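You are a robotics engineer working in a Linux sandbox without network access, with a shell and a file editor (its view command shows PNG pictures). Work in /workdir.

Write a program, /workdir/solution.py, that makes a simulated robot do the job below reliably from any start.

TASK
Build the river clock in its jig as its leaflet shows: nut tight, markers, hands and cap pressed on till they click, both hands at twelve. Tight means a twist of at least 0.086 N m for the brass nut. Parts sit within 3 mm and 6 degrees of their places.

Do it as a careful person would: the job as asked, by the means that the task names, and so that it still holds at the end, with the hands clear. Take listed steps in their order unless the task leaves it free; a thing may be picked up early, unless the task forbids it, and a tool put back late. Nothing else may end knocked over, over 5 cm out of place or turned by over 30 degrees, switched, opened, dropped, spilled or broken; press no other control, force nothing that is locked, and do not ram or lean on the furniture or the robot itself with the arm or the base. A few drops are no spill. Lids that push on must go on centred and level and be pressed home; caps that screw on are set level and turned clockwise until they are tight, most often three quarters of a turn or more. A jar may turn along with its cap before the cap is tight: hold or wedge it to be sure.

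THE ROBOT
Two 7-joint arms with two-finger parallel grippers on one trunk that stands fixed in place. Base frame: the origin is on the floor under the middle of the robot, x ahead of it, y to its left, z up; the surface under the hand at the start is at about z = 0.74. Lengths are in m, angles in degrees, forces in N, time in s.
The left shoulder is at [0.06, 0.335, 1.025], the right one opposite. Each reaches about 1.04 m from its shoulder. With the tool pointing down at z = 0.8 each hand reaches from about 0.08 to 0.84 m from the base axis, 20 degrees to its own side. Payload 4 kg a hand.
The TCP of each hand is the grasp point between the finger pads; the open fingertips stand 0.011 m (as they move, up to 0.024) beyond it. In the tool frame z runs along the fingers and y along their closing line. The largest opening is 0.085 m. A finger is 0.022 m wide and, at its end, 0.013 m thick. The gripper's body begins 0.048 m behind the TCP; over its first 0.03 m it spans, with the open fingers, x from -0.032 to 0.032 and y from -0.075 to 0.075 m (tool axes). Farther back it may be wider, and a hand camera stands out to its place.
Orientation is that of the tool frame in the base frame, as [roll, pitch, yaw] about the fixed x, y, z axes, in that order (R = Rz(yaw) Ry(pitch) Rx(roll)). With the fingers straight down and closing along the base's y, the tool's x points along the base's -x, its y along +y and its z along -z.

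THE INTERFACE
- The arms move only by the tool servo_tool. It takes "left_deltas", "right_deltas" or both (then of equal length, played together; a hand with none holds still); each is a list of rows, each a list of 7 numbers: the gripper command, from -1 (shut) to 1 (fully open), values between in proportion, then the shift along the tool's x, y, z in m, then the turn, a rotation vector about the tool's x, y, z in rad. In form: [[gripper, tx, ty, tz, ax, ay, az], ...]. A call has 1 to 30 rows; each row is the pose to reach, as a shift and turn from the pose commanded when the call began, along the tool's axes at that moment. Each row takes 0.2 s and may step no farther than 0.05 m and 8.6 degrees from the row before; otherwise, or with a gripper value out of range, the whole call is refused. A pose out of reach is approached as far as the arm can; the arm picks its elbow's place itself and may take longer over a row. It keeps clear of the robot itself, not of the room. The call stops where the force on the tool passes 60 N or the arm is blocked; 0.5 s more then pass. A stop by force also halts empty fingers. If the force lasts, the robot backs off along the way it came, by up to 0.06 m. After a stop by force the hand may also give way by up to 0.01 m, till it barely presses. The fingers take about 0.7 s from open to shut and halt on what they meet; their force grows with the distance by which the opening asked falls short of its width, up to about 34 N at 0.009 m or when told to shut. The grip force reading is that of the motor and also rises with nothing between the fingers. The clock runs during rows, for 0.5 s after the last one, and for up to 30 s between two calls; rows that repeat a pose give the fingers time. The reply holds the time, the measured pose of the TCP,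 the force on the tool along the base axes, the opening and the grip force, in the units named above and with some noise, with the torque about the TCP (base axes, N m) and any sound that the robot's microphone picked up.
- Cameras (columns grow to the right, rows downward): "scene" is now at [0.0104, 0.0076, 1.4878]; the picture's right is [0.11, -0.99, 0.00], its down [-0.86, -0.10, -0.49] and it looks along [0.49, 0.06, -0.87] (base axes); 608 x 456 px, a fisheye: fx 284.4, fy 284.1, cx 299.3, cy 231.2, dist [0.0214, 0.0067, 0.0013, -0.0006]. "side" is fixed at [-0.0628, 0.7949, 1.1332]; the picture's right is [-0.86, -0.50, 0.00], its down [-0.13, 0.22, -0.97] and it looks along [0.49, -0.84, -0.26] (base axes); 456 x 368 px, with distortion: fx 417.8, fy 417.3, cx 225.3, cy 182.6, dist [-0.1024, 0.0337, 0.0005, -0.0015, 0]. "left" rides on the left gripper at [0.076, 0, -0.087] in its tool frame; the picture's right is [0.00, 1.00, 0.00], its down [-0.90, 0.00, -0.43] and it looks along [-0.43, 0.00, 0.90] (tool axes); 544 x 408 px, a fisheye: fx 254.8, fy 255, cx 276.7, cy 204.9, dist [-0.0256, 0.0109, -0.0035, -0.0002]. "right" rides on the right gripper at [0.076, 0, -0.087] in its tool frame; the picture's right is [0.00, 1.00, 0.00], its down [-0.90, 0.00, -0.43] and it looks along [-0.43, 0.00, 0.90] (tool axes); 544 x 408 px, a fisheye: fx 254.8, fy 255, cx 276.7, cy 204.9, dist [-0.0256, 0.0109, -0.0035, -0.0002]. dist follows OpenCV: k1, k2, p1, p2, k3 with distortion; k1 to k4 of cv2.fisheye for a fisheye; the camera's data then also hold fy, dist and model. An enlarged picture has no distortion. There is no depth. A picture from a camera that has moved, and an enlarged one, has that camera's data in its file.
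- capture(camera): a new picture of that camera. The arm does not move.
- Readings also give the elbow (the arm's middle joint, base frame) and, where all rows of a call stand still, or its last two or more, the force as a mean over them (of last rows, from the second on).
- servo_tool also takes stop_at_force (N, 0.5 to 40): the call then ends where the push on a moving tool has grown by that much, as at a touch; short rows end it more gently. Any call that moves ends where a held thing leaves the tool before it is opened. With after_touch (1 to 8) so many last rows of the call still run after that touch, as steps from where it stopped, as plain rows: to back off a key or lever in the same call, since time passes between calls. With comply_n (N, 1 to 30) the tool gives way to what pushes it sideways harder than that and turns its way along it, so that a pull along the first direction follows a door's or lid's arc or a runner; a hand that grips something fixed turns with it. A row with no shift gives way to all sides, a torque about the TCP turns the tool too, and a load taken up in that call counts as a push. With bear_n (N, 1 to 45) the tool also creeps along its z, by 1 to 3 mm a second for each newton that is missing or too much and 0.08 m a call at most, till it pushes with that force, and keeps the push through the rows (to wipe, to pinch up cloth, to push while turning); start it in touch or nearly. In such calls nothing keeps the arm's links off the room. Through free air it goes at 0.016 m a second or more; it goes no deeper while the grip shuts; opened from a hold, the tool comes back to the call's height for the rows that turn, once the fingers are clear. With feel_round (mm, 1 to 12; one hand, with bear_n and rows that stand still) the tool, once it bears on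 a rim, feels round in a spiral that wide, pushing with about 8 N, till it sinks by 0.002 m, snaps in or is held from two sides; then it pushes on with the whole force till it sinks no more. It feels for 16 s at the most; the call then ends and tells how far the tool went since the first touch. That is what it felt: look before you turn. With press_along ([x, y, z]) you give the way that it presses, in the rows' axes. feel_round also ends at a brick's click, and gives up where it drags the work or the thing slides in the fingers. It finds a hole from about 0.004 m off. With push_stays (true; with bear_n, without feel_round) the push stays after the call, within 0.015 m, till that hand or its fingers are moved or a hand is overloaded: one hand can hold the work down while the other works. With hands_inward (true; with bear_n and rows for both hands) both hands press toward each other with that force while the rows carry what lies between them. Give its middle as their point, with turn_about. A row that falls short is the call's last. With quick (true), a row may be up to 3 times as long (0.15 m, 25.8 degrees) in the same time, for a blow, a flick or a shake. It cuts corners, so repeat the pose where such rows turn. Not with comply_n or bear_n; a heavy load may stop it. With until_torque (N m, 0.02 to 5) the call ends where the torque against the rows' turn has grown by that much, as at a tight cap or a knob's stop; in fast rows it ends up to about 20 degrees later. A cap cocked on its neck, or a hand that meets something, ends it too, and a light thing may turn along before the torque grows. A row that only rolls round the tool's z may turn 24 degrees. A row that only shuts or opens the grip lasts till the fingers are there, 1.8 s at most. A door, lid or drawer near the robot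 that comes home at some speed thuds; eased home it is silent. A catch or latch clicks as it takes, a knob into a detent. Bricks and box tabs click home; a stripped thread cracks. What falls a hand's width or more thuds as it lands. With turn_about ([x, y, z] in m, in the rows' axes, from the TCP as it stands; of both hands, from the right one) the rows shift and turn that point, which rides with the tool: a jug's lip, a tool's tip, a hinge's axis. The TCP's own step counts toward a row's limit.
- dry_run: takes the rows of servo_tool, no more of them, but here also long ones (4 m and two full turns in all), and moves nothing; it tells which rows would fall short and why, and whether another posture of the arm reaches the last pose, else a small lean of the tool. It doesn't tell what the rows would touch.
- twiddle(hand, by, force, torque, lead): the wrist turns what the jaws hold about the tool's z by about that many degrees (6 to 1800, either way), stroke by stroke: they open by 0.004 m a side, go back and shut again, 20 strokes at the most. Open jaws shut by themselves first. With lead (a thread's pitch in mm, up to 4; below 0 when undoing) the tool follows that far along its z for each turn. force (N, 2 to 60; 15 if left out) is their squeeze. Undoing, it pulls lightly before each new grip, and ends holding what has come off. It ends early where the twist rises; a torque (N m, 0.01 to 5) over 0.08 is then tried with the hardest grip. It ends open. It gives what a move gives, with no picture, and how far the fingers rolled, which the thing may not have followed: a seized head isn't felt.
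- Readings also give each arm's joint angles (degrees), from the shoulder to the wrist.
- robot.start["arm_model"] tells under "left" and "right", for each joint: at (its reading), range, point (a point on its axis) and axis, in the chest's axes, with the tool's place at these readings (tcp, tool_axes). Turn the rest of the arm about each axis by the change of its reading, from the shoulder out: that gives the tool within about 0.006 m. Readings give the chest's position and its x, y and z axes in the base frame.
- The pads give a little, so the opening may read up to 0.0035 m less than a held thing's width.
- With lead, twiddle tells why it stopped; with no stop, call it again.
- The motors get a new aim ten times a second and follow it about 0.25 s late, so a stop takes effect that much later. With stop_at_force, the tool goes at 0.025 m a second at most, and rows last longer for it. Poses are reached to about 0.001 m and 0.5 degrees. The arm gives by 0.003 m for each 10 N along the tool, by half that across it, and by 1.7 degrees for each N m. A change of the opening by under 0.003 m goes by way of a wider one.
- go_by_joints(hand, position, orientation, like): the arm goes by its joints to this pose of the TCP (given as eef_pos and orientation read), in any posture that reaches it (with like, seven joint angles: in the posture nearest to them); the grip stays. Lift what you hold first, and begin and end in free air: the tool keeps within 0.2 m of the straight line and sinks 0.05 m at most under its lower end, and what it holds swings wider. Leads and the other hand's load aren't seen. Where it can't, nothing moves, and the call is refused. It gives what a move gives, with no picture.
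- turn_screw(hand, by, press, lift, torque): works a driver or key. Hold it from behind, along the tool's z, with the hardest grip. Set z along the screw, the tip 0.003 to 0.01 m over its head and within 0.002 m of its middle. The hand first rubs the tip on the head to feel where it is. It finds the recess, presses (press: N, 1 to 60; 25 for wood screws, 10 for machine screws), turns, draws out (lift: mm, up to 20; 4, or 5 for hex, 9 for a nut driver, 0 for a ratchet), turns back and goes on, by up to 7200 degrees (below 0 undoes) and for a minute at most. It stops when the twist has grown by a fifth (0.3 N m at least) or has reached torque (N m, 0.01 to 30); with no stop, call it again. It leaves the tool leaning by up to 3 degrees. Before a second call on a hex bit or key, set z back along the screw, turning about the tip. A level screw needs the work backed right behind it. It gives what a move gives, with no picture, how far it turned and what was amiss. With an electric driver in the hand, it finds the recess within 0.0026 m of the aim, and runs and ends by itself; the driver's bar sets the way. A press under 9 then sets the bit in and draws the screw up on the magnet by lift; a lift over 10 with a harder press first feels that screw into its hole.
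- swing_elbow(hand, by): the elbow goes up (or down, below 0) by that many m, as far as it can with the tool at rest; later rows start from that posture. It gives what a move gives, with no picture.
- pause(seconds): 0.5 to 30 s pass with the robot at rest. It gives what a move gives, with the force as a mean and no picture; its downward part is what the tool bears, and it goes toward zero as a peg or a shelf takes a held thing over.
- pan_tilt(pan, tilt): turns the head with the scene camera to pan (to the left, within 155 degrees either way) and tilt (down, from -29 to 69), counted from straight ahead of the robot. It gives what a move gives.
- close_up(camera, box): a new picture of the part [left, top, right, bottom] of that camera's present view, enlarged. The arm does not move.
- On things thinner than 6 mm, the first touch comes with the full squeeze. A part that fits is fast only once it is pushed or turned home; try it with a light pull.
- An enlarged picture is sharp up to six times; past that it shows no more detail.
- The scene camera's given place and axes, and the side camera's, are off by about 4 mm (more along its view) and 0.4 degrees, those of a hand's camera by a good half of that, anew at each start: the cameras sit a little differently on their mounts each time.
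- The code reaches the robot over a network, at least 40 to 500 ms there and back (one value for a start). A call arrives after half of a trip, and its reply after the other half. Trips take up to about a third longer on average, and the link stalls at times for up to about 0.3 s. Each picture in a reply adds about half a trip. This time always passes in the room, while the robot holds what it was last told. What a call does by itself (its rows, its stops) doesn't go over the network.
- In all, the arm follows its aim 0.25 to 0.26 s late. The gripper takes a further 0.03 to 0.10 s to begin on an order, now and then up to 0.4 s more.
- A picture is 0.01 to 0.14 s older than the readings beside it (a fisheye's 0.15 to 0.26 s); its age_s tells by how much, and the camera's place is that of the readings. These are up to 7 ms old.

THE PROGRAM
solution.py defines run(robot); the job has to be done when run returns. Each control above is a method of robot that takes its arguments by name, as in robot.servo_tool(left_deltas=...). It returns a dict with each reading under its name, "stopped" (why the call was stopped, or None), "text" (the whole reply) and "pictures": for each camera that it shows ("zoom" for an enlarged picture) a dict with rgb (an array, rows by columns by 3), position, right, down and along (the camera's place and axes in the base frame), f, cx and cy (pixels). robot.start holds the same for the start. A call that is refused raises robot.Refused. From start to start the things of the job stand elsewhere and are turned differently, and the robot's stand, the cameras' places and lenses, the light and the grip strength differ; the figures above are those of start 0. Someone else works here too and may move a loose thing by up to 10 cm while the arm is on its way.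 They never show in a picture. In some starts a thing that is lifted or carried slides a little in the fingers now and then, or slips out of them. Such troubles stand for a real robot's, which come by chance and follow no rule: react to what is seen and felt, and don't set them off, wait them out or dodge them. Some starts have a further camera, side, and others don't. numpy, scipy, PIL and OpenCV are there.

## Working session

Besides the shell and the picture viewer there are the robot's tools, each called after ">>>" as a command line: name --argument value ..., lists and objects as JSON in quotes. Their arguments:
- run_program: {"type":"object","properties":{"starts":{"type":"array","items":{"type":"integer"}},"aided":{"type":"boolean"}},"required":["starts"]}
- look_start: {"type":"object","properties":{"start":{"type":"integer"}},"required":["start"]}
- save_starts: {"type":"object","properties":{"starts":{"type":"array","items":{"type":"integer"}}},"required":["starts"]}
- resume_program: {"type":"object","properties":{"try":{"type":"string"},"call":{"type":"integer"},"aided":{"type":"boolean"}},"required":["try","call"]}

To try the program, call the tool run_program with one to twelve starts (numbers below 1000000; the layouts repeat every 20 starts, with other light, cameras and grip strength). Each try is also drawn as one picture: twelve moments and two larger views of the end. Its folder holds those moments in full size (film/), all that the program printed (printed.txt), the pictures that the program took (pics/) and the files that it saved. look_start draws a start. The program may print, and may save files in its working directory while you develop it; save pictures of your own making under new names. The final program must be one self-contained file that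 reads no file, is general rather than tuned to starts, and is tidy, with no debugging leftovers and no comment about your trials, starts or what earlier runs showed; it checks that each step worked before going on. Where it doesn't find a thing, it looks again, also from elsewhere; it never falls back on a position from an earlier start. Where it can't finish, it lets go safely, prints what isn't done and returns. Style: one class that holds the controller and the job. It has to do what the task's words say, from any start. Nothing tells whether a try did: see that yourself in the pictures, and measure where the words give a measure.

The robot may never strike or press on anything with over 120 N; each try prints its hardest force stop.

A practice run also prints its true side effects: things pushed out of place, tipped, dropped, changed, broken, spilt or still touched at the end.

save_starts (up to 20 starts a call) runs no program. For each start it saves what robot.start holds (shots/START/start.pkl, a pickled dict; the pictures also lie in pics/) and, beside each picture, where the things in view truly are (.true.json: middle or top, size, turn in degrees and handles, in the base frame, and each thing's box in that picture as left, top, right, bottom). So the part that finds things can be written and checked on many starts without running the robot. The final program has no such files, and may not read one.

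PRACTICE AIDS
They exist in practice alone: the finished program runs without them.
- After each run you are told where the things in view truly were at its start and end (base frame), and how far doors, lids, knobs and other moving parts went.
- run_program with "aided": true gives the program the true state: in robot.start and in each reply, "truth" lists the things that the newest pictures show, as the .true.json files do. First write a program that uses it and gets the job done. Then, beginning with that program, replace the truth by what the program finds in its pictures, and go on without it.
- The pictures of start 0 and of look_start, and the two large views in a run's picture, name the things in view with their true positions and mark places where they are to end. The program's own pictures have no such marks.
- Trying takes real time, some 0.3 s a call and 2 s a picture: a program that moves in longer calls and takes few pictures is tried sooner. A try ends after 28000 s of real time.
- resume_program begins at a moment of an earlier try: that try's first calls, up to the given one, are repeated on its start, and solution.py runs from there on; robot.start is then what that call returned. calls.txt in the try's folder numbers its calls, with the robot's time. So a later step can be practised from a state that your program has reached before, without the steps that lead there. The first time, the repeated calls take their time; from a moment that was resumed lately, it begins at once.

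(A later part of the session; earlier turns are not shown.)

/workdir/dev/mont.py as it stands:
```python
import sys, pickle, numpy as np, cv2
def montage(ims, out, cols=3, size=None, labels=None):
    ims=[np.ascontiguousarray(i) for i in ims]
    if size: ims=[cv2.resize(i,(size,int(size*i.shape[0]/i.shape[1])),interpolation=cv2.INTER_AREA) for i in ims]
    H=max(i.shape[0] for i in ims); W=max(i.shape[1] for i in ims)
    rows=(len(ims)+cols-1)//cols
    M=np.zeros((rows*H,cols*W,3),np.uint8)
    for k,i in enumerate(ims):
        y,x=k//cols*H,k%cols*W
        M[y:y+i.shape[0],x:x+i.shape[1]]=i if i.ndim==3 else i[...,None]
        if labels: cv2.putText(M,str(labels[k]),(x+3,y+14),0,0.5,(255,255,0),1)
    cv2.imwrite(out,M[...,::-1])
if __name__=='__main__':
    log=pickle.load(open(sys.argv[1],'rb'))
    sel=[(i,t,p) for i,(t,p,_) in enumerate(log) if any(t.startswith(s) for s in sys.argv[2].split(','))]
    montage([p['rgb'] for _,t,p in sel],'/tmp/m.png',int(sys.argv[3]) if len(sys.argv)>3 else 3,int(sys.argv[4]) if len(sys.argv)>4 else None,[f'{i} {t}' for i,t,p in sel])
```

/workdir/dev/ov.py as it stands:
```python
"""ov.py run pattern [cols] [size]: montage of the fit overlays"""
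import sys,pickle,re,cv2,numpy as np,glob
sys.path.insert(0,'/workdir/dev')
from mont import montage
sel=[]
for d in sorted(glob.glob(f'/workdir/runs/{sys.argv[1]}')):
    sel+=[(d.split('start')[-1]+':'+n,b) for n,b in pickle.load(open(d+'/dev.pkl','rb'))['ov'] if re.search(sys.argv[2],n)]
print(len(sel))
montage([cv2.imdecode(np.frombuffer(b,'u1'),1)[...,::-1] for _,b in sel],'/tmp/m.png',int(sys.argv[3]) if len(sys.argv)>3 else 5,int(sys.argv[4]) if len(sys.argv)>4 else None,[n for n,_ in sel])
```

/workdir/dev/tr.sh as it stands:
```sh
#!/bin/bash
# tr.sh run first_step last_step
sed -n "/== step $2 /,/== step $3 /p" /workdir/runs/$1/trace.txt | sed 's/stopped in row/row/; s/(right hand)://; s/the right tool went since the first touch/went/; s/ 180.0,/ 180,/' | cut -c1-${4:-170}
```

View /tmp/m.png

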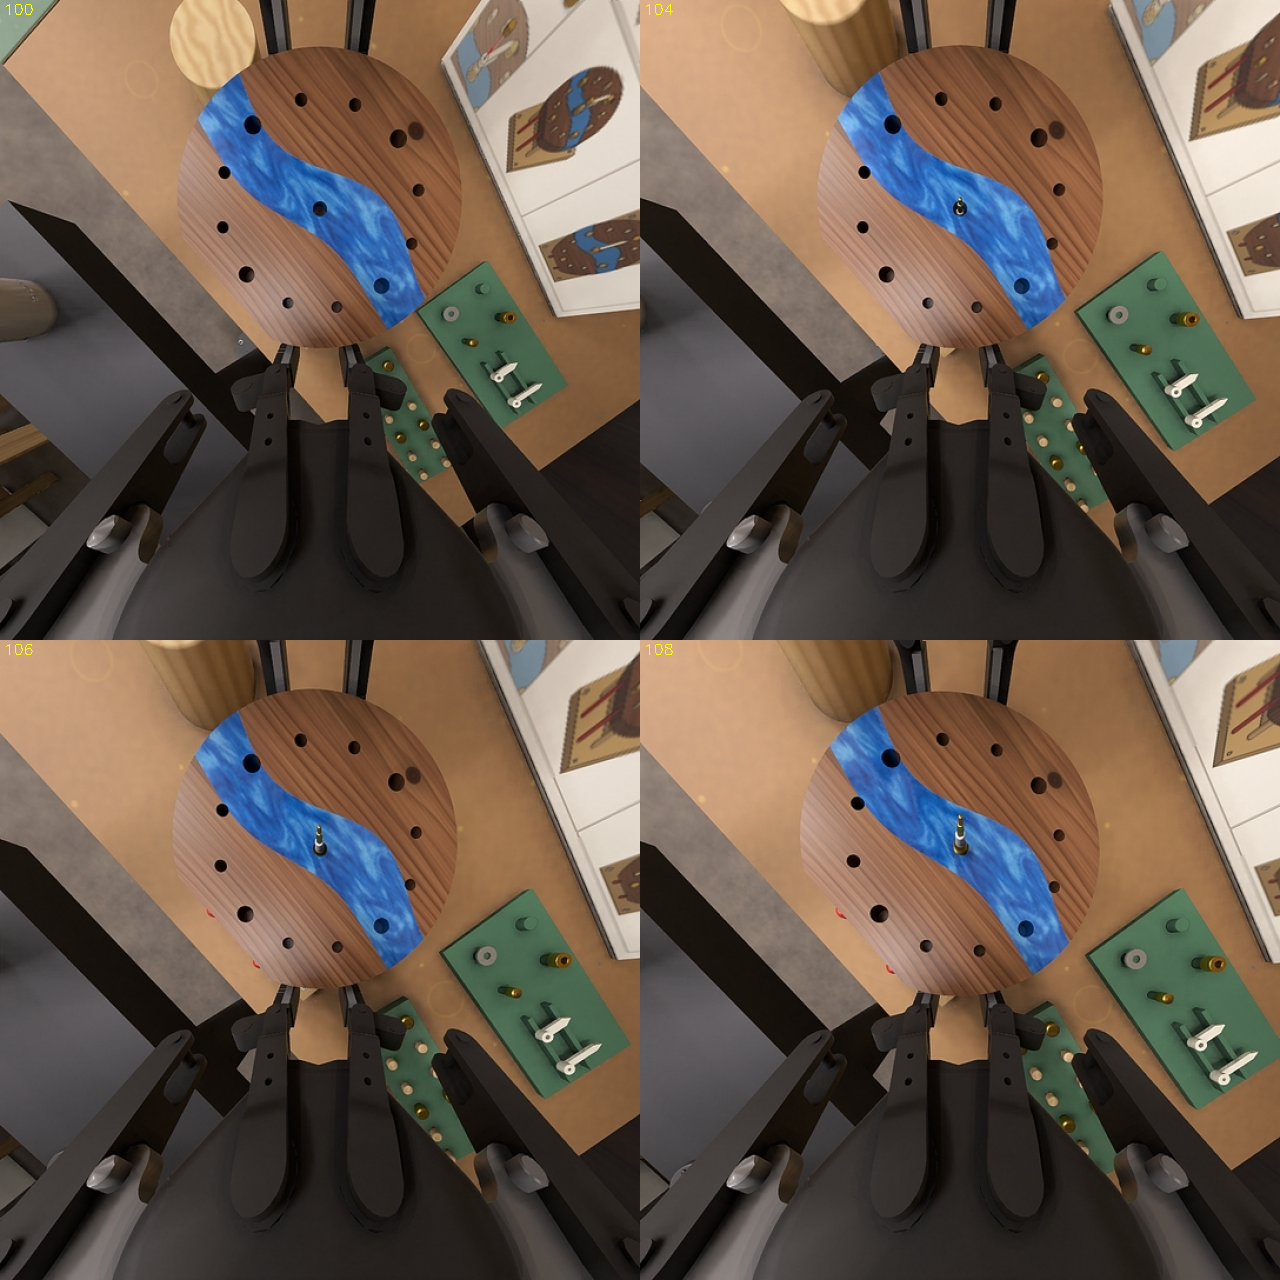

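```bash
cd /workdir && dev/tr.sh 042_start7 9 10 200 | grep -v "FIT.*spot" | head -130
```

```text
== step 9 marker 12 after call 174
175 t542.3 settle<travel r [446.8 -93.9 811.3] 180,0.1,89.8 F[-0.1 1.0 -0.4] op26.9
    FIT#41 see<grasp score 0.50 at [447.9 -92.8 756.0] yaw 90.0 d [0.9 0.7 0.0] 0.0
177 t545.1 settle<grasp r [447.2 -93.3 780.7] 180,0.1,89.8 F[0.2 -0.2 -0.2] op26.9
178 t546.3 grip<take r [447.7 -93.2 781.0] 180,0.1,89.8 F[-0.1 0.8 0.1] op15.9
179 t547.8 rise<bring r [449.2 -92.9 806.4] 179.9,0.0,89.8 F[0.2 -0.3 0.3] op15.9
181 t553.5 settle<bring r [528.3 71.1 899.9] 180,0.1,89.8 F[0.6 1.1 -1.2] op15.9
182 t555.4 settle<offer r [527.7 70.3 872.4] 180,0.1,89.8 F[0.0 -0.6 0.2] op15.9
    FIT#42 see<offer score 0.40 at [528.0 72.3 847.4] yaw 90.0 d [0.3 1.6 0.0] 0.0
    FIT#43 set_marker score 0.31 at [528.3 70.2 826.0] yaw 90.0 d [0.3 -0.4 0.0] 0.0
184 t557.8 lower<insert r [528.2 69.4 864.9] 180,0.1,89.8 F[-0.1 1.3 0.0] op15.9
185 t561.5 bear<lower r [526.9 69.7 860.8] 180,0.1,89.8 F[-1.0 0.6 3.2] op15.9
187 t566.2 bear<lower r [527.4 69.5 861.3] 180,0.1,89.8 F[-0.6 -0.4 2.6] op15.9
189 t575.0 bear<lower r [528.9 70.9 858.6] 180.2,0.6,89.8 F[0.8 1.8 1.6] op15.9 went: [0.0006, 0.0017, -0.0023] row 15  it sank and bears again, or is held from two sides;  
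191 t579.6 bear<lower r [528.9 70.8 858.6] 180.3,0.6,89.8 F[-1.1 -1.2 4.1] op15.9
193 t587.1 bear<lower r [529.5 69.3 858.6] 180.4,0.0,89.9 F[0.6 -0.1 -0.1] op15.9 went: [0.0003, -0.0009, -0.0005] row 15  it sank and bears again, or is held from two sides;  
196 t606.5 bear<lower r [529.9 67.7 858.6] 181.1,0.2,92.8 F[1.0 4.7 0.2] op15.9 went: [0.001, -0.001, -0.0002]
198 t611.2 bear<lower r [528.2 67.1 858.0] 180.6,0.1,90.2 F[-3.8 0.1 3.3] op15.9
!!  marker 12 RuntimeError("it didn't go down to its seat")
200 t613.8 rise<travel r [530.2 68.7 916.8] 180.4,0.1,90.2 F[-0.6 0.3 0.2] op15.9
202 t617.7 settle<travel r [496.0 39.3 879.2] 180.1,0.0,123.8 F[-0.6 -0.2 -0.7] op15.9
203 t621.0 shift<probe r [494.8 39.1 865.1] 180.1,0.0,123.8 F[0.6 0.4 0.1] op15.9 row 13  touch
204 t622.1 grip<lay_down r [495.4 39.3 863.2] 180.1,0.0,124.2 F[-0.7 0.4 -0.2] op25.7
205 t624.4 shift<lay_down r [496.0 39.5 909.8] 180,-0.1,124.1 F[-0.3 0.2 -0.8] op25.7
206 t627.4 settle<travel r [446.9 -35.0 913.0] 179.8,-0.1,90.2 F[-0.6 0.2 0.1] op29.5
208 t630.4 settle<travel r [576.3 -36.0 914.0] 179.8,-0.1,90.2 F[0.1 0.1 -0.3] op29.5
    TUMBLED#0 BRASS ev 87 score 0.43 guess [495.4 40.0 833.0] at [496.5 39.6 836.4] yaw 165 tilt 18 TRUE [495.0 39.0 835.0] -67.0 0
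    PLAN cost 1 yaw 75 lean -0 later 0 tips [495.3 39.9 834.4] plain True ground 0.826
210 t635.2 settle<travel r [496.2 41.1 890.1] 180,-0.1,75.2 F[-0.5 -0.9 -0.3] op27.0
    FIT#44 see<grasp score 0.53 at [494.5 39.8 836.0] yaw 75.0 d [-1.6 0.1 0.0] 0.0
212 t638.2 settle<grasp r [494.8 39.9 860.7] 180,-0.1,75.2 F[-0.2 0.5 0.8] op27.0
213 t639.5 grip<take r [494.7 39.9 860.9] 180,-0.1,75.2 F[-0.1 0.4 0.6] op16.1
214 t641.1 rise<bring r [494.6 39.5 897.5] 180,-0.2,75.2 F[-0.9 0.5 -0.9] op0.0
215 t641.9 anchor<rise r [494.8 39.6 897.9] 180,-0.1,75.2 F[0.5 -0.2 -0.4] op0.0 stopped  the held thing left the tool;  the measured one
216 t644.2 settle<bring r [527.7 69.4 899.1] 180,-0.2,90.4 F[-0.8 0.1 -0.2] op0.0
217 t646.2 settle<offer r [527.2 70.2 870.1] 180,-0.1,90.4 F[0.2 0.9 0.2] op0.0
!!  marker 12 RuntimeError('it slipped out of the fingers')
218 t647.9 rise<park r [528.4 71.2 912.3] 180,-0.2,90.4 F[-1.3 -0.8 1.0] op30.0
220 t651.9 park<head_views r [448.3 -268.5 1040.0] 180.1,0.0,89.9 F[0.1 -0.2 0.2] op30.0
    CHANGES [499.4 146.6] [546.8 135.8] [505.4 126.1] [498.0 160.5]
    CHANGES [499.4 146.6] [555.5 37.0] [585.5 75.0] [510.5 -23.5] [519.3 63.4] [548.0 136.0] [573.0 110.0] [545.5 15.0]
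    CHANGES [511.0 -23.5] [511.0 6.0]
224 t659.3 settle<travel r [452.5 16.8 915.3] 179.7,0.2,0.3 F[-0.2 0.8 -0.4] op30.0
226 t662.3 settle<travel r [452.8 146.8 914.4] 180,0.1,0.2 F[-0.7 -0.8 0.3] op30.0
    TUMBLED#1 BRASS ev -71 score -0.33 guess [528.3 67.3 830.0] at [535.4 68.0 824.5] yaw 0 tilt 96 TRUE [497.0 38.0 835.0] -71.0 0
228 t667.4 settle<travel r [474.6 17.8 914.8] 180.2,-0.2,29.9 F[0.2 0.0 0.7] op30.0
230 t670.4 settle<travel r [412.1 130.2 915.5] 180.1,-0.2,29.9 F[0.2 0.1 0.0] op30.0
    TUMBLED#2 BRASS ev -90 score -0.45 guess [517.0 98.8 830.0] at [519.5 100.0 842.6] yaw 127 tilt 24 TRUE [497.0 38.0 835.0] -71.0 0
232 t676.8 settle<travel r [586.1 -16.9 914.7] 179.8,-0.1,89.7 F[0.2 0.4 -0.8] op30.0
234 t679.9 settle<travel r [455.1 -16.2 914.8] 180,0.0,90.1 F[0.5 -1.2 0.0] op30.0
    TUMBLED#3 BRASS ev -66 score -0.30 guess [535.9 59.2 830.0] at [532.2 65.4 826.5] yaw 319 tilt 90 TRUE [497.0 38.0 835.0] -71.0 0
236 t686.5 settle<travel r [537.6 -88.0 914.2] 180.1,-0.4,149.9 F[-0.2 0.2 0.5] op30.0
238 t689.5 settle<travel r [473.0 -202.4 915.1] 180,-0.1,149.9 F[-0.4 -0.1 0.3] op30.0 ELBOW [0.2708, -0.3792, 1.3871]
    TUMBLED#4 BRASS ev -72 score -0.34 guess [447.0 -93.5 754.5] at [462.9 -83.2 752.7] yaw 86 tilt 72 TRUE [406.0 -86.0 755.0] -99.0 0
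240 t697.9 settle<travel r [400.7 19.2 913.0] 180.1,-0.1,30.0 F[0.1 0.4 0.1] op30.0
242 t701.0 settle<travel r [465.0 -95.5 915.5] 180.1,-0.1,30.0 F[0.5 0.4 0.3] op30.0
    TUMBLED#5 BRASS ev 101 score 0.50 guess [492.3 13.4 830.0] at [497.0 37.9 835.6] yaw 116 tilt 12 TRUE [497.0 38.0 835.0] -71.0 0
    PLAN cost 2 yaw 26 lean -0 later -0 tips [496.6 38.7 834.4] plain True ground 0.826
244 t707.0 settle<travel r [496.7 39.3 891.3] 179.8,0.1,25.9 F[-0.3 -0.3 -0.2] op26.8
    FIT#45 see<grasp score 0.52 at [496.6 38.9 836.0] yaw 26.0 d [-0.3 0.7 0.0] 0.0
246 t710.0 settle<grasp r [497.3 38.8 860.8] 179.9,0.1,25.9 F[-0.5 0.2 -0.4] op26.8
247 t711.1 grip<take r [497.2 38.7 860.7] 179.8,0.1,25.9 F[0.5 0.2 0.5] op16.1
248 t712.6 rise<bring r [495.3 37.9 900.2] 179.8,0.1,25.8 F[-0.6 0.2 -0.6] op15.5
250 t716.2 settle<bring r [521.1 65.6 900.5] 179.9,0.1,79.0 F[0.0 -0.8 -0.5] op0.2 row 10  the held thing left the tool;  the measured one
!!  marker 12 RuntimeError('the right arm: row 10  the held thing left the tool; the commanded pose is now the measured one')
251 t717.8 rise<park r [522.5 65.3 914.1] 179.9,0.1,79.0 F[0.4 -0.2 0.1] op30.2
253 t721.6 park<head_views r [448.2 -270.5 1040.9] 180.1,0.1,89.7 F[0.1 -1.5 0.8] op30.2
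    CHANGES [499.4 146.6] [546.3 136.3] [505.4 126.1] [498.0 160.5]
    CHANGES [499.4 146.6] [556.5 60.5] [585.5 75.0] [510.5 -23.5] [519.0 63.5] [548.0 136.0] [573.0 110.0] [571.5 40.0]
    CHANGES [511.0 -23.5] [511.0 6.0]
257 t729.2 settle<travel r [448.2 25.6 915.5] 180,0.1,59.8 F[0.1 -0.3 0.6] op30.2
259 t732.3 settle<travel r [560.5 -38.3 914.3] 180,0.1,59.8 F[-1.3 0.3 0.0] op30.2
    TUMBLED#6 BRASS ev 111 score 0.52 guess [528.3 67.3 830.0] at [508.0 59.5 833.4] yaw 135 tilt 66 TRUE [507.0 58.0 833.0] -49.0 71
    PLAN cost 2 yaw 135 lean -0 later 66 tips [505.2 62.2 826.0] plain True ground 0.826
261 t739.5 settle<travel r [504.8 61.7 920.5] 180.1,0.0,135.0 F[0.6 0.8 1.0] op26.8
262 t742.6 pick_up<retrieve r [506.2 63.3 863.0] 180.1,0.0,135.0 F[-0.6 -0.2 -0.2] op26.8
263 t745.0 pick_up<retrieve r [505.4 61.7 849.5] 179.9,0.0,134.9 F[0.1 -1.4 3.3] op26.8
264 t746.1 grip<take r [505.1 61.4 850.0] 180,0.0,134.9 F[-2.1 -1.5 4.5] op16.0
266 t749.0 shift<pick_up r [503.6 61.9 858.2] 179.9,0.0,134.9 F[-0.7 0.0 -0.7] op16.0
267 t751.1 pick_up<retrieve r [504.8 61.9 921.3] 179.8,0.0,135.0 F[0.7 0.0 -0.3] op16.0
268 t752.2 travel<lay_down r [503.7 28.6 915.4] 179.9,0.1,124.0 F[-0.9 -0.2 0.0] op16.0
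269 t753.5 lean<travel r [503.6 29.0 915.5] 180,-13.2,124.3 F[0.4 0.0 -0.4] op16.0
270 t754.6 lean<travel r [503.8 28.0 914.6] 180,-26.4,124.2 F[0.6 -0.6 0.2] op16.0
271 t755.9 lean<travel r [503.8 27.7 915.1] 179.7,-39.5,124.3 F[0.5 0.2 0.7] op16.0
272 t757.0 lean<travel r [501.9 28.8 914.7] 180,-52.8,124.1 F[-0.7 -0.6 -0.6] op16.0 ELBOW [0.436, -0.3899, 1.2022]
273 t759.0 lean<travel r [501.7 28.8 914.7] 180.1,-52.6,124.2 F[-0.8 -0.4 -1.0] op16.0
274 t760.1 lean<travel r [502.8 28.7 914.4] 180.2,-65.8,123.9 F[0.4 0.1 0.3] op16.0
275 t762.2 settle<travel r [502.5 28.3 862.1] 180.3,-65.8,124.0 F[0.5 0.5 0.0] op16.0
276 t765.7 shift<probe r [503.5 29.2 845.7] 180.2,-65.8,124.0 F[0.6 0.0 0.0] op16.0 row 14  touch
277 t766.8 grip<lay_down r [503.5 29.2 845.6] 180.2,-65.8,124.0 F[0.3 -0.3 -0.3] op26.3
278 t769.0 shift<lay_down r [514.8 9.3 875.9] 180.1,-65.7,124.1 F[0.0 0.0 0.6] op26.3
279 t770.5 rise<travel r [515.0 9.0 914.4] 180.1,-65.7,124.0 F[-0.6 -0.1 -0.3] op26.3
281 t772.6 lean<travel r [515.7 10.2 915.5] 180.1,-52.6,123.9 F[-0.5 0.4 -0.4] op26.3
282 t773.8 lean<travel r [515.6 10.0 915.4] 179.9,-39.4,124.0 F[-0.3 0.5 -0.4] op26.3
283 t775.0 lean<travel r [516.7 9.8 916.5] 179.9,-26.3,123.9 F[0.3 0.1 1.2] op26.3
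284 t776.1 lean<travel r [516.7 8.8 916.7] 180,-13.3,123.7 F[-0.3 0.2 1.1] op26.3
285 t777.4 lean<travel r [516.8 9.9 914.4] 180.2,-0.2,124.1 F[1.8 0.8 -0.3] op26.3
286 t780.1 settle<travel r [536.2 -41.5 915.0] 179.9,0.1,149.9 F[-0.8 -0.4 1.3] op30.4
288 t783.2 settle<travel r [601.4 71.3 914.5] 179.9,0.1,149.9 F[0.4 0.8 0.2] op30.4
    TUMBLED#7 BRASS ev 114 score 0.57 guess [495.4 40.0 833.0] at [494.2 39.5 836.4] yaw 83 tilt 6 TRUE [495.0 39.0 835.0] -57.0 0
    PLAN cost 3 yaw 173 lean -0 later -0 tips [494.2 40.0 836.0] plain True ground 0.826
290 t789.2 settle<travel r [494.8 40.8 891.2] 179.9,0.1,173.0 F[0.0 0.2 -0.2] op27.2
    FIT#46 see<grasp score 0.46 at [494.7 40.3 836.0] yaw 173.0 d [0.5 0.6 0.0] 0.0
292 t792.1 settle<grasp r [493.7 40.7 861.5] 179.9,0.1,173.0 F[0.3 -0.4 0.0] op27.2
293 t793.5 grip<take r [493.7 40.6 861.5] 179.9,0.1,173.0 F[-0.1 -0.3 -0.1] op16.1
294 t795.0 rise<bring r [493.4 41.7 900.0] 179.9,0.0,173.0 F[-0.3 0.5 -0.6] op16.1
296 t800.0 settle<bring r [526.8 70.1 900.4] 179.7,0.1,90.2 F[0.5 -0.6 0.0] op15.4
297 t802.0 settle<offer r [528.8 71.1 873.8] 179.7,0.1,90.2 F[0.4 -0.3 0.3] op15.4
    FIT#47 see<offer score 0.44 at [527.8 69.7 848.3] yaw 90.0 d [-1.1 -0.4 0.0] 0.0
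    FIT#48 set_marker score 0.39 at [528.7 69.2 826.0] yaw 90.0 d [0.8 -1.2 0.0] 0.0
299 t804.2 lower<insert r [527.5 69.6 865.8] 179.8,0.1,90.2 F[0.2 -0.1 0.8] op15.4
300 t808.0 bear<lower r [526.8 70.5 858.3] 179.7,0.1,90.2 F[-0.7 -1.5 2.9] op15.4
302 t811.8 shift<probe r [528.2 69.2 850.9] 179.7,0.0,90.2 F[-4.3 -3.3 13.7] op15.4 heard: snap
303 t813.4 grip<release r [528.1 69.2 850.8] 179.8,0.1,90.2 F[0.0 0.2 0.1] op21.6
== step 10 marker 3 after call 303
```

```bash
cd /workdir && dev/tr.sh 042_start7 22 23 200 | head -50
```

```text
== step 22 hour hand after call 523
524 t1282.6 settle<travel r [554.5 -227.6 811.3] 180.2,0.2,-5.6 F[-0.6 -0.5 -0.6] op24.9
    FIT#83 see<grasp score 0.64 at [559.6 -226.3 756.0] yaw -10.5 d [5.0 0.8 0.0] -4.8
526 t1285.8 settle<grasp r [559.5 -226.1 781.0] 180.1,0.2,-10.2 F[0.3 -0.4 -0.1] op24.9
527 t1287.1 grip<take r [559.7 -226.1 781.2] 180.1,0.1,-10.2 F[-0.3 0.4 -0.4] op13.3
528 t1288.7 rise<bring r [560.0 -226.8 794.1] 180.1,0.1,-10.2 F[0.9 0.0 0.1] op13.3
530 t1295.1 settle<bring r [463.7 71.2 890.2] 180.1,-0.1,0.5 F[-0.2 0.1 -0.4] op13.3
531 t1296.4 settle<bring r [463.7 71.2 890.3] 180.1,-0.1,0.5 F[-0.4 0.3 -0.4] op13.3
    FIT#84 see<offer score 0.34 at [464.1 71.1 865.1] yaw -10.8 d [0.4 -0.2 0.0] -11.1
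533 t1298.3 offer<offer r [465.3 71.0 890.4] 180,0.0,11.2 F[0.3 0.0 -0.4] op13.3
534 t1299.6 lower<insert r [462.0 70.6 882.0] 180,-0.1,11.8 F[0.7 0.3 0.6] op13.3
535 t1303.4 bear<lower r [464.3 70.6 862.1] 180,-0.2,11.7 F[1.2 -2.7 3.7] op13.3
537 t1306.9 shift<probe r [464.3 70.5 862.3] 180,-0.4,11.8 F[-1.0 -0.8 2.0] op13.3 row 9  touch
538 t1308.2 grip<release r [463.4 71.0 861.2] 180,0.2,11.8 F[-0.4 -0.4 -0.3] op19.4
539 t1309.9 rise<travel r [463.7 70.6 915.6] 180.1,0.1,11.8 F[-0.1 -0.1 0.2] op19.4
541 t1313.2 settle<travel r [463.9 70.8 879.6] 180,0.1,0.2 F[0.7 -0.1 -0.5] op6.2
542 t1316.9 shift<probe r [463.7 70.6 866.5] 180.1,0.0,0.2 F[-2.7 -2.8 13.5] op6.2 heard: snap
543 t1318.6 rise<confirm r [463.0 71.0 883.1] 180,0.1,0.2 F[-0.6 -0.1 0.9] op6.2
545 t1321.5 settle<confirm r [465.3 71.2 887.9] 180,0.1,0.2 F[-0.2 -0.3 -0.3] op33.9
    FIT#85 see<confirm score 0.49 at [463.7 71.3 835.3] yaw 17.3 d [-0.6 0.2 0.0] 17.0
!!  hour hand RuntimeError("it doesn't point to twelve")
547 t1324.3 settle<confirm r [465.3 71.2 888.0] 180,0.1,0.2 F[0.2 0.9 -0.1] op33.9
    FIT#86 see<confirm score 0.50 at [463.8 71.2 835.3] yaw 17.4 d [-0.5 0.1 0.0] 17.2
!!  hour hand RuntimeError("it doesn't point to twelve")
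549 t1327.2 settle<confirm r [465.3 71.2 888.0] 180,0.1,0.2 F[-0.7 -0.3 0.1] op33.9
    FIT#87 see<confirm score 0.49 at [463.7 71.2 835.3] yaw 17.4 d [-0.6 0.1 0.0] 17.2
!!  hour hand RuntimeError("it doesn't point to twelve")
551 t1329.9 settle<confirm r [465.3 71.2 888.0] 180,0.1,0.2 F[-0.5 0.5 0.3] op33.9
    FIT#88 see<confirm score 0.50 at [463.8 71.2 835.3] yaw 17.4 d [-0.5 0.1 0.0] 17.2
!!  hour hand RuntimeError("it doesn't point to twelve")
553 t1332.7 settle<confirm r [465.3 71.2 888.0] 180,0.1,0.2 F[-1.0 -0.6 -0.5] op33.9
    FIT#89 see<confirm score 0.49 at [463.8 71.2 835.3] yaw 17.4 d [-0.5 0.1 0.0] 17.2
!!  hour hand RuntimeError("it doesn't point to twelve")
555 t1335.5 settle<confirm r [465.3 71.2 888.0] 180,0.1,0.2 F[-0.5 1.2 0.6] op33.9
    FIT#90 see<confirm score 0.49 at [463.7 71.2 835.3] yaw 17.4 d [-0.6 0.1 0.0] 17.2
!!  hour hand RuntimeError("it doesn't point to twelve")
557 t1338.0 settle<confirm r [465.3 71.2 888.0] 180,0.1,0.2 F[0.3 -0.2 -0.5] op33.9
    FIT#91 see<confirm score 0.50 at [463.8 71.2 835.3] yaw 17.4 d [-0.5 0.1 0.0] 17.2
!!  hour hand RuntimeError("it doesn't point to twelve")
559 t1340.9 settle<confirm r [465.3 71.2 888.0] 180,0.1,0.2 F[0.6 0.4 0.2] op33.9
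    FIT#92 see<confirm score 0.49 at [463.7 71.2 835.3] yaw 17.6 d [-0.6 0.1 0.0] 17.3
!!  hour hand RuntimeError("it doesn't point to twelve")
== step 23 clearing the right hand after call 560
```

```bash
cd /workdir && python3 dev/ov.py 042_start7 '^(4[1-8]|8[3-5]) ' 4 320
```

```text
11
```

View /tmp/m.png

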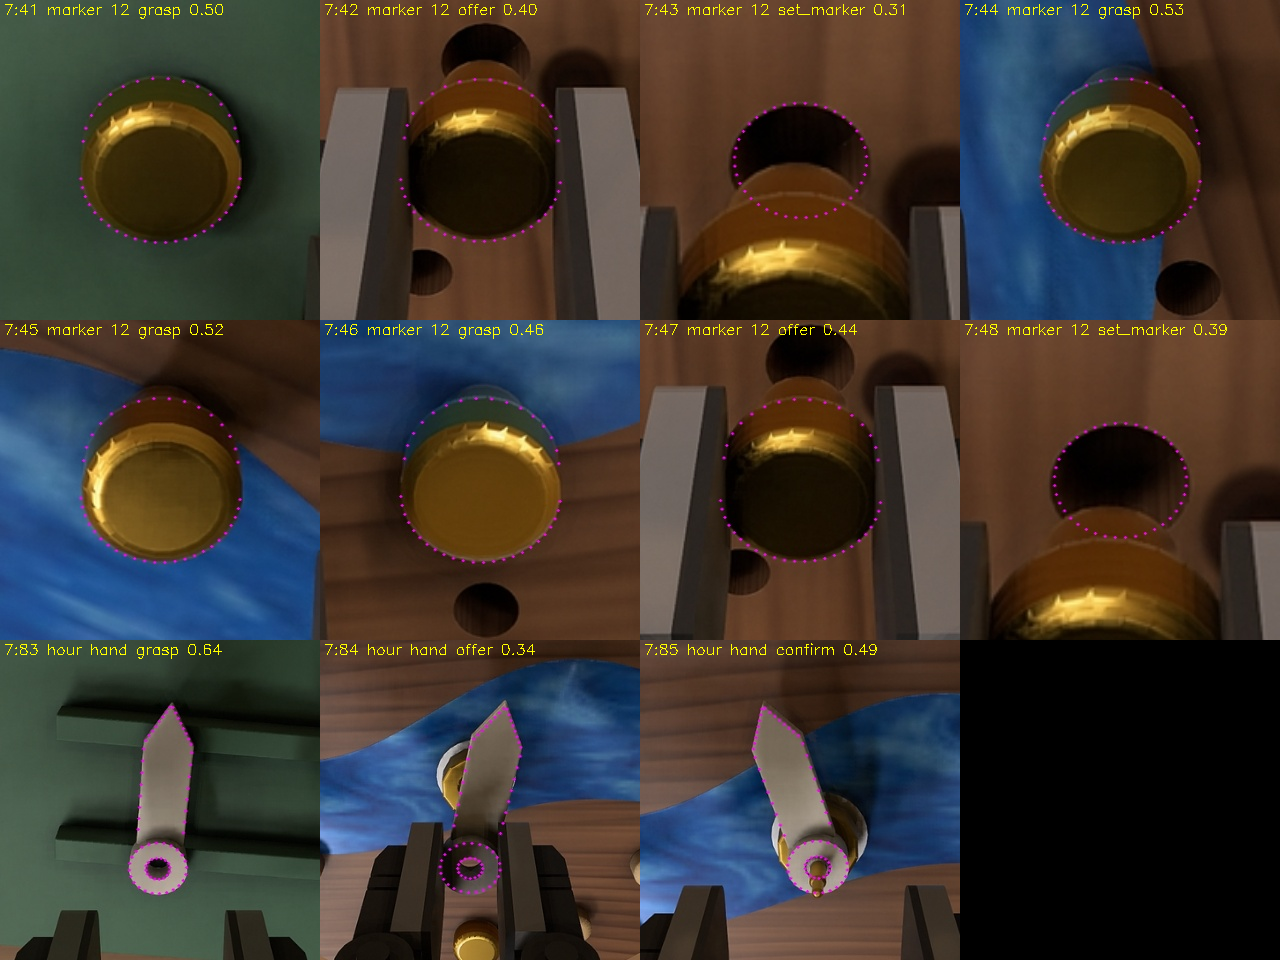

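```bash
cd /workdir && dev/tr.sh 042_start9 15 19 190 | grep -v "FIT.*spot" | grep -v "lean<" | head -150
```

```text
== step 15 marker 7 after call 285
286 t722.2 rise<travel r [411.3 40.2 914.8] 180.1,-0.1,90.0 F[-0.1 0.3 0.4] op18.0
288 t726.4 settle<travel r [446.5 -166.5 810.3] 180.1,0.0,90.0 F[0.5 -0.1 -0.2] op22.7
    FIT#57 see<grasp score 0.55 at [446.3 -167.4 756.0] yaw 90.0 d [-0.7 -1.4 0.0] 0.0
290 t728.9 settle<grasp r [445.0 -166.5 780.6] 180.1,0.0,90.0 F[-1.1 0.0 0.3] op22.7
292 t731.5 settle<grasp r [447.1 -166.8 780.0] 180.1,0.0,90.0 F[-0.2 -0.3 -0.3] op22.7
294 t734.0 settle<grasp r [445.6 -167.3 780.6] 180.1,0.0,90.0 F[-0.3 0.4 -0.7] op22.7
296 t736.6 settle<grasp r [445.4 -166.7 782.2] 180.1,0.0,90.0 F[0.1 0.4 -0.2] op22.7
298 t739.2 settle<grasp r [445.0 -167.6 782.4] 180.1,0.0,90.0 F[0.8 0.6 -0.2] op22.7
300 t741.3 grip<take r [446.7 -167.1 787.4] 180.1,0.0,90.0 F[-0.3 -0.1 2.1] op0.2 row 1  the held thing left the tool;  the measured one
!!  marker 7 RuntimeError('the right arm: row 1  the held thing left the tool; the commanded pose is now the measured one')
301 t743.6 rise<park r [445.7 -165.7 913.8] 180,0.0,90.0 F[0.1 -1.0 0.5] op0.2
303 t746.8 park<head_views r [449.8 -270.1 1040.5] 180.1,0.0,90.0 F[0.9 -0.8 0.2] op0.2
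307 t752.6 settle<travel r [407.4 -279.2 812.9] 180.1,0.0,90.0 F[0.4 -0.3 -0.7] op22.7
    FIT#58 see<grasp score 0.53 at [406.8 -279.4 756.0] yaw 90.0 d [-0.7 -0.4 0.0] 0.0
309 t755.2 settle<grasp r [407.0 -278.9 781.3] 180.1,0.0,90.0 F[0.2 0.4 0.9] op22.7
310 t756.1 grip<take r [407.0 -278.8 781.3] 180.1,0.0,90.0 F[0.1 -0.4 1.2] op12.5
311 t757.5 rise<bring r [407.8 -279.3 805.2] 180.1,0.0,90.0 F[-0.4 0.6 1.2] op12.5
313 t763.7 settle<bring r [411.7 81.6 898.5] 180.1,0.1,90.0 F[0.3 0.7 -0.1] op12.5
314 t765.5 settle<bring r [412.5 102.5 900.2] 180,0.0,90.0 F[0.3 -0.3 -0.6] op12.5
315 t767.2 settle<offer r [410.9 101.7 872.1] 180,0.0,90.0 F[1.3 -0.4 0.6] op12.5
    FIT#59 see<offer score 0.29 at [411.9 101.8 846.8] yaw 90.0 d [1.0 0.7 0.0] 0.0
    FIT#60 set_marker score 0.55 at [410.5 102.2 826.0] yaw 90.0 d [-1.1 0.9 0.0] 0.0
317 t769.1 lower<insert r [410.4 101.3 864.5] 180,0.0,90.0 F[-0.4 0.2 -0.7] op12.5
318 t772.6 bear<lower r [408.9 101.7 857.5] 180,0.0,90.0 F[1.5 0.6 1.7] op12.5
320 t776.2 shift<probe r [411.0 102.2 850.1] 179.9,0.0,90.0 F[-1.6 -3.8 13.8] op12.5 heard: snap
321 t778.3 grip<release r [410.8 101.9 850.1] 180,0.1,90.0 F[-0.2 0.5 0.8] op17.6
== step 16 marker 8 after call 321
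322 t780.1 rise<travel r [408.9 101.4 915.2] 180,0.0,90.0 F[-0.3 0.2 0.5] op17.6
324 t785.3 settle<travel r [448.4 -318.3 810.7] 180,0.1,90.0 F[0.7 0.4 -0.4] op23.6
    FIT#61 see<grasp score 0.52 at [447.3 -317.6 756.0] yaw 90.0 d [-1.7 0.4 0.0] 0.0
326 t787.9 settle<grasp r [448.9 -318.7 781.8] 180,-0.1,90.0 F[0.2 0.6 -0.4] op23.6
328 t790.5 settle<grasp r [446.9 -318.4 782.1] 179.9,-0.1,90.0 F[-0.2 -0.1 -0.2] op23.6
329 t791.6 grip<take r [446.9 -318.4 782.2] 179.9,-0.1,90.0 F[-0.1 0.2 -0.2] op12.1
330 t793.0 rise<bring r [447.3 -316.9 806.2] 179.9,-0.1,90.0 F[-0.3 -0.2 -0.3] op12.1
332 t799.2 settle<bring r [438.1 48.8 900.9] 179.9,0.0,90.0 F[0.7 0.5 0.2] op12.1
333 t801.6 settle<bring r [435.8 125.1 901.6] 179.9,-0.1,90.0 F[0.1 -0.2 0.6] op12.1
334 t803.4 settle<offer r [435.5 123.6 875.3] 179.9,-0.1,90.0 F[0.7 0.2 0.0] op12.1
    FIT#62 see<offer score 0.37 at [435.5 123.3 849.1] yaw 90.0 d [0.0 -1.1 0.0] 0.0
    FIT#63 set_marker score 0.51 at [433.5 124.0 826.0] yaw 90.0 d [-1.4 -0.3 0.0] 0.0
336 t805.3 lower<insert r [433.7 124.0 867.2] 179.9,-0.1,90.0 F[-0.4 0.4 -0.1] op12.1
337 t808.8 bear<lower r [434.7 125.7 857.8] 179.9,-0.1,90.0 F[0.3 -0.9 2.9] op12.1
339 t812.4 shift<probe r [433.5 125.2 850.6] 179.8,-0.2,90.0 F[-2.2 -2.2 12.5] op12.1 heard: snap
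340 t813.8 grip<release r [433.5 125.2 850.6] 179.8,-0.2,90.0 F[0.3 -0.6 -0.2] op17.8
== step 17 marker 10 after call 340
341 t815.6 rise<travel r [434.1 124.4 916.1] 179.8,-0.2,90.0 F[0.3 -0.4 -0.6] op17.8
343 t820.2 settle<travel r [453.2 -163.6 810.6] 180.1,0.1,90.1 F[0.5 -0.4 0.3] op23.5
    FIT#64 see<grasp score 0.45 at [453.8 -166.5 756.0] yaw 90.0 d [0.8 -1.5 0.0] 0.0
345 t822.7 settle<grasp r [453.5 -167.4 780.5] 180.1,0.1,90.1 F[-0.3 0.2 0.9] op23.5
347 t825.3 settle<grasp r [454.4 -165.0 781.6] 180.1,0.1,90.1 F[-0.2 0.0 -0.2] op23.5
348 t826.3 grip<take r [454.3 -165.0 781.9] 180.1,0.1,90.1 F[0.1 0.2 2.2] op12.2
349 t827.6 rise<bring r [454.3 -166.6 807.7] 180.1,0.1,90.1 F[1.2 0.1 0.3] op12.2
351 t833.8 settle<bring r [497.8 122.9 899.8] 180.1,0.1,90.1 F[0.6 0.0 -0.2] op12.2
352 t834.6 settle<bring r [497.8 122.9 899.7] 180.1,0.1,90.1 F[-0.5 0.7 -0.1] op12.2
353 t836.4 settle<offer r [498.0 124.1 873.2] 180.1,0.1,90.1 F[0.2 0.0 0.2] op12.2
    FIT#65 see<offer score 0.39 at [498.1 124.2 847.3] yaw 90.0 d [0.1 1.6 0.0] 0.0
    FIT#66 set_marker score 0.51 at [497.3 124.9 826.0] yaw 90.0 d [-0.1 0.8 0.0] 0.0
355 t838.5 lower<insert r [497.0 124.9 866.4] 180.1,0.1,90.1 F[0.0 -0.8 0.7] op12.2
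356 t842.1 bear<lower r [497.8 124.9 859.2] 180.1,0.1,90.1 F[0.9 0.4 3.1] op12.1
358 t846.5 bear<lower r [497.8 125.0 858.8] 180.1,0.1,90.1 F[0.7 0.2 3.1] op12.1
360 t850.4 shift<probe r [497.0 127.2 854.5] 179.8,-0.6,90.2 F[-1.0 1.1 -0.3] op12.1 row 11  touch
361 t851.7 grip<release r [496.6 124.6 853.8] 180.1,0.0,90.0 F[0.7 -0.6 -0.2] op17.7
362 t853.4 rise<travel r [498.7 125.2 915.7] 180,0.1,90.4 F[0.0 0.2 -0.6] op17.7
364 t856.2 settle<travel r [498.7 125.1 871.6] 180.1,0.1,90.1 F[0.5 0.3 -0.1] op0.1
365 t859.8 shift<probe r [499.2 123.7 861.1] 179.6,-0.2,90.0 F[-1.5 -4.1 14.7] op0.1
!!  marker 10 RuntimeError("it didn't click")
366 t861.5 rise<park r [498.9 123.4 917.1] 180.2,-0.2,90.1 F[-0.5 -0.1 -0.4] op29.8
368 t866.0 park<head_views r [451.2 -268.9 1042.0] 180.2,-0.1,90.1 F[0.3 -0.6 -0.2] op29.8
    CHANGES [548.0 139.0] [504.0 141.5] [511.0 175.5]
    CHANGES [381.0 -128.5] [547.5 135.5] [515.0 -22.8] [577.5 68.8] [502.5 6.5] [503.0 142.2] [507.0 175.0] [473.0 -126.0]
    CHANGES [381.5 -200.0] [473.0 -136.5] [516.1 -22.3] [503.0 6.5] [472.0 -178.0] [547.5 18.0] [470.5 -226.0]
372 t873.5 settle<travel r [445.1 51.0 913.6] 180.2,-0.2,90.0 F[-0.7 -0.2 -0.1] op29.8
374 t876.2 settle<travel r [574.7 49.9 914.9] 180.2,-0.1,90.0 F[0.0 0.2 0.8] op29.8
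    TUMBLED#0 MAPLE ev 56 score 0.40 guess [493.5 125.8 830.0] at [495.9 124.4 834.0] yaw -4 tilt 180 TRUE [496.0 124.0 827.0] -103.0 9
    PLAN cost 68 yaw 86 lean -0 later 66 tips [495.9 124.4 826.0] plain True ground 0.826
376 t881.1 settle<travel r [496.5 123.7 921.0] 179.7,0.1,85.9 F[0.3 -0.2 1.0] op23.1
377 t884.0 pick_up<retrieve r [496.0 124.5 861.9] 179.7,0.1,85.9 F[0.5 0.0 0.1] op23.1
378 t886.4 pick_up<retrieve r [495.7 125.9 851.4] 179.7,0.1,86.0 F[0.1 0.3 0.2] op23.1 row 8  touch
379 t887.5 grip<take r [495.5 125.8 851.6] 179.7,0.1,85.9 F[-0.4 0.4 -0.2] op11.8
381 t890.1 shift<pick_up r [494.7 125.2 858.1] 179.7,0.3,86.0 F[-0.7 -2.8 -4.3] op11.8
382 t892.1 pick_up<retrieve r [495.7 124.0 923.8] 179.7,-0.1,86.0 F[-0.2 -0.3 -0.1] op11.9
383 t893.9 travel<lay_down r [506.5 25.8 914.2] 180.1,-0.1,124.0 F[0.0 0.0 -0.5] op11.9
390 t902.5 settle<travel r [505.9 24.7 862.3] 180.1,-66.1,124.0 F[-0.2 0.4 -0.1] op11.9
391 t904.6 shift<probe r [506.0 24.5 855.8] 180.3,-66.0,123.9 F[0.5 -0.2 1.6] op11.9 row 7  touch
392 t905.6 grip<lay_down r [506.1 24.3 854.7] 180.3,-66.1,123.9 F[0.6 -0.5 -0.2] op21.7
393 t907.6 shift<lay_down r [518.7 6.6 886.3] 180.2,-66.0,123.8 F[0.0 0.1 -0.2] op21.7
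394 t909.0 rise<travel r [518.2 7.4 913.6] 180.2,-66.0,123.8 F[0.1 -0.3 -0.7] op21.7
401 t917.6 settle<travel r [537.3 -41.7 915.7] 180.1,0.3,149.8 F[-0.3 -0.7 0.3] op29.6
403 t920.3 settle<travel r [602.4 69.8 914.9] 180.1,0.3,149.8 F[-0.1 -0.5 -0.7] op29.6
    TUMBLED#1 MAPLE ev 83 score 0.48 guess [496.6 39.3 833.0] at [485.5 54.9 837.3] yaw 304 tilt 78 TRUE [485.0 55.0 837.0] -63.0 74
    PLAN cost 10 yaw -56 lean -10 later 66 tips [487.3 52.3 832.6] plain False ground 0.826
405 t928.9 travel<pick_up r [517.4 45.8 943.7] 180.2,-0.2,-15.0 F[0.0 -0.5 0.5] op22.9
406 t930.6 travel<pick_up r [497.1 37.7 948.3] 180.1,0.0,-56.0 F[-0.1 -0.5 0.0] op22.9
408 t933.6 settle<travel r [496.4 39.0 925.0] 180.1,10.2,-55.8 F[-0.1 -0.3 -0.2] op22.9
409 t936.5 pick_up<retrieve r [490.3 46.4 871.3] 180.1,10.2,-55.8 F[0.4 0.9 -0.7] op22.9
410 t938.8 pick_up<retrieve r [490.3 49.0 858.6] 180.1,10.0,-56.0 F[0.4 -0.7 2.1] op22.9 row 7  touch
411 t939.8 grip<take r [490.0 48.2 863.1] 180.4,10.0,-55.7 F[0.7 -1.9 7.1] op0.0
412 t941.8 grip<take r [490.0 50.5 864.5] 180.4,10.0,-55.7 F[0.8 0.6 -0.3] op22.8
413 t943.8 pick_up<retrieve r [493.9 37.9 926.6] 180.1,9.9,-55.9 F[0.2 0.8 0.4] op22.8
!!  marker 10 RuntimeError('the fingers missed it')
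415 t949.3 settle<travel r [444.5 -27.2 914.9] 179.8,0.0,29.9 F[-0.8 -0.8 -0.2] op30.0
417 t952.0 settle<travel r [378.8 85.0 915.4] 179.9,0.0,29.9 F[-0.2 0.6 0.9] op30.0
    TUMBLED#2 MAPLE ev 83 score 0.49 guess [485.5 54.9 837.3] at [486.8 64.6 837.2] yaw 304 tilt 72 TRUE [487.0 66.0 837.0] -124.0 74
    PLAN cost 12 yaw -56 lean -20 later 52 tips [488.3 62.4 834.7] plain False ground 0.826
419 t957.7 travel<pick_up r [505.2 34.9 946.4] 179.9,-0.1,-56.2 F[-0.1 -0.2 0.3] op22.7
422 t961.8 settle<travel r [506.1 35.3 924.0] 180,20.0,-55.9 F[-0.6 0.5 0.5] op22.7
423 t964.8 pick_up<retrieve r [494.9 51.2 870.0] 179.9,19.9,-55.8 F[-0.5 0.2 -0.3] op22.7
424 t966.5 pick_up<retrieve r [493.7 52.9 865.4] 179.9,19.9,-55.8 F[-0.2 0.1 1.7] op22.7 row 6  touch
425 t968.4 pick_up<retrieve r [507.0 34.3 923.5] 180,19.9,-55.8 F[0.2 -0.1 0.7] op22.7
!!  marker 10 RuntimeError('the fingers met something on their way down')
428 t975.9 settle<travel r [537.0 -10.8 922.7] 179.9,0.0,89.8 F[0.2 -0.7 0.6] op30.1
429 t977.0 settle<travel r [536.5 -13.1 915.2] 180.1,0.0,89.6 F[-0.5 0.0 -0.4] op30.1
431 t979.7 settle<travel r [406.6 -10.1 913.5] 179.9,0.0,89.8 F[1.0 0.0 0.0] op30.1
    TUMBLED#3 MAPLE ev 62 score 0.36 guess [486.8 64.6 837.2] at [479.8 62.4 836.4] yaw 281 tilt 78 TRUE [479.0 63.0 837.0] -1.0 74
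    PLAN cost 14 yaw -79 lean -10 later 66 tips [481.1 55.8 831.8] plain False ground 0.826
433 t987.8 travel<pick_up r [480.2 37.8 945.9] 180.1,0.1,-72.2 F[-0.3 0.9 -1.1] op22.8
434 t988.5 travel<pick_up r [484.6 40.4 947.5] 180.1,0.1,-79.1 F[0.4 -0.3 0.3] op22.8
436 t991.5 settle<travel r [485.1 40.9 924.3] 180.1,10.0,-79.2 F[-0.1 -0.3 0.2] op22.8
437 t994.5 pick_up<retrieve r [482.1 49.5 866.4] 180.1,10.0,-79.2 F[0.3 0.1 -0.4] op22.8
438 t996.4 pick_up<retrieve r [480.4 52.3 856.4] 180.1,10.0,-79.2 F[-0.1 0.4 1.9] op23.2
439 t997.4 grip<take r [480.7 52.0 856.4] 180.3,9.9,-79.1 F[-0.4 0.2 2.3] op15.8
441 t1000.0 shift<pick_up r [481.0 50.7 863.8] 180.2,10.0,-79.1 F[-0.7 0.8 -1.4] op15.8
442 t1002.0 pick_up<retrieve r [484.5 40.7 924.0] 180.3,10.0,-79.1 F[0.7 1.2 -3.2] op15.8 heard: thud
444 t1003.7 travel<lay_down r [486.4 38.4 925.3] 180.1,-0.1,-79.0 F[-0.2 -0.2 -0.8] op0.0 row 1  the held thing left the tool;  the measured one
!!  marker 10 RuntimeError('the right arm: row 1  the held thing left the tool; the commanded pose is now the measured one')
445 t1009.1 park<head_views r [450.4 -255.0 1035.8] 180.1,-0.1,83.6 F[-0.3 -0.1 -0.1] op30.1
446 t1009.9 park<head_views r [449.4 -266.8 1040.5] 180.1,0.2,90.1 F[-0.2 0.3 0.7] op30.1
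    CHANGES [489.8 309.0] [510.5 132.5] [547.0 138.0]
    CHANGES [493.5 109.5] [480.9 36.9] [381.0 -128.5] [474.0 67.0] [491.0 304.0] [549.0 134.0] [584.5 117.5] [472.5 -125.0]
    CHANGES [381.5 -200.0] [720.4 -421.6] [664.1 -417.3] [761.2 -423.3] [472.0 -169.5] [769.5 -456.0] [699.0 -450.6] [472.5 -127.5]
450 t1016.9 settle<travel r [572.3 86.3 914.8] 179.9,-0.1,120.0 F[0.1 -0.6 -0.1] op30.1
452 t1019.5 settle<travel r [459.1 21.0 914.7] 180,-0.1,120.0 F[0.2 -0.3 -0.1] op30.1
    TUMBLED#4 MAPLE ev -8 score -0.05 guess [492.6 124.9 830.0] at [504.8 150.6 825.8] yaw 0 tilt 72 TRUE [437.0 92.0 830.0] -68.0 1
454 t1026.6 settle<travel r [387.6 -120.1 914.7] 179.8,-0.2,30.2 F[-0.2 0.0 0.4] op30.1
456 t1029.2 settle<travel r [452.5 -232.2 914.1] 180,-0.1,30.0 F[-0.1 0.1 0.4] op30.1
    TUMBLED#5 MAPLE ev -25 score -0.18 guess [478.2 -126.6 747.0] at [455.0 -130.2 760.5] yaw 131 tilt 162 TRUE [410.0 -165.0 755.0] -97.0 0
458 t1035.2 settle<travel r [402.0 -240.1 914.6] 180,0.0,90.2 F[-1.2 0.1 0.3] op30.1
460 t1037.8 settle<travel r [532.2 -239.6 915.2] 180,0.0,90.2 F[-0.4 -0.5 0.4] op30.1
    TUMBLED#6 MAPLE ev -18 score -0.10 guess [453.0 -165.0 754.5] at [479.5 -187.4 742.1] yaw 75 tilt 84 TRUE [451.0 -204.0 755.0] -92.0 0
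462 t1044.3 settle<travel r [519.5 -227.9 916.2] 179.9,0.2,150.2 F[0.1 0.1 0.0] op30.1
464 t1046.9 settle<travel r [583.0 -115.2 914.1] 180.1,0.1,150.2 F[0.4 0.5 0.6] op30.1
    TUMBLED#7 MAPLE ev -10 score -0.06 guess [477.7 -148.4 747.0] at [480.8 -139.1 732.1] yaw 75 tilt 42 TRUE [451.0 -204.0 755.0] -92.0 0
466 t1054.6 settle<travel r [471.4 22.1 915.1] 179.8,0.0,30.1 F[0.0 -0.2 0.3] op30.1
468 t1057.3 settle<travel r [407.2 135.2 914.8] 179.8,0.0,30.1 F[0.9 -0.6 0.2] op30.1
    TUMBLED#8 MAPLE ev -14 score -0.10 guess [515.1 102.4 830.0] at [524.9 73.4 836.1] yaw 292 tilt 156 TRUE [437.0 92.0 830.0] -68.0 1
470 t1063.2 settle<travel r [475.4 -12.5 915.4] 180,0.1,90.1 F[-0.4 0.8 -0.4] op30.1
472 t1065.9 settle<travel r [344.8 -13.1 914.9] 180,0.1,90.1 F[-0.2 0.9 1.0] op30.1
    TUMBLED#9 MAPLE ev 68 score 0.49 guess [426.9 61.0 830.0] at [426.4 62.5 829.7] yaw 0 tilt -6 TRUE [425.0 62.0 830.0] -67.0 2
    PLAN cost 10 yaw 105 lean 10 later 12 tips [425.9 62.9 831.4] plain False ground 0.826
474 t1070.8 travel<pick_up r [428.8 46.9 947.1] 179.9,0.3,105.0 F[0.8 -0.2 0.1] op23.0
```

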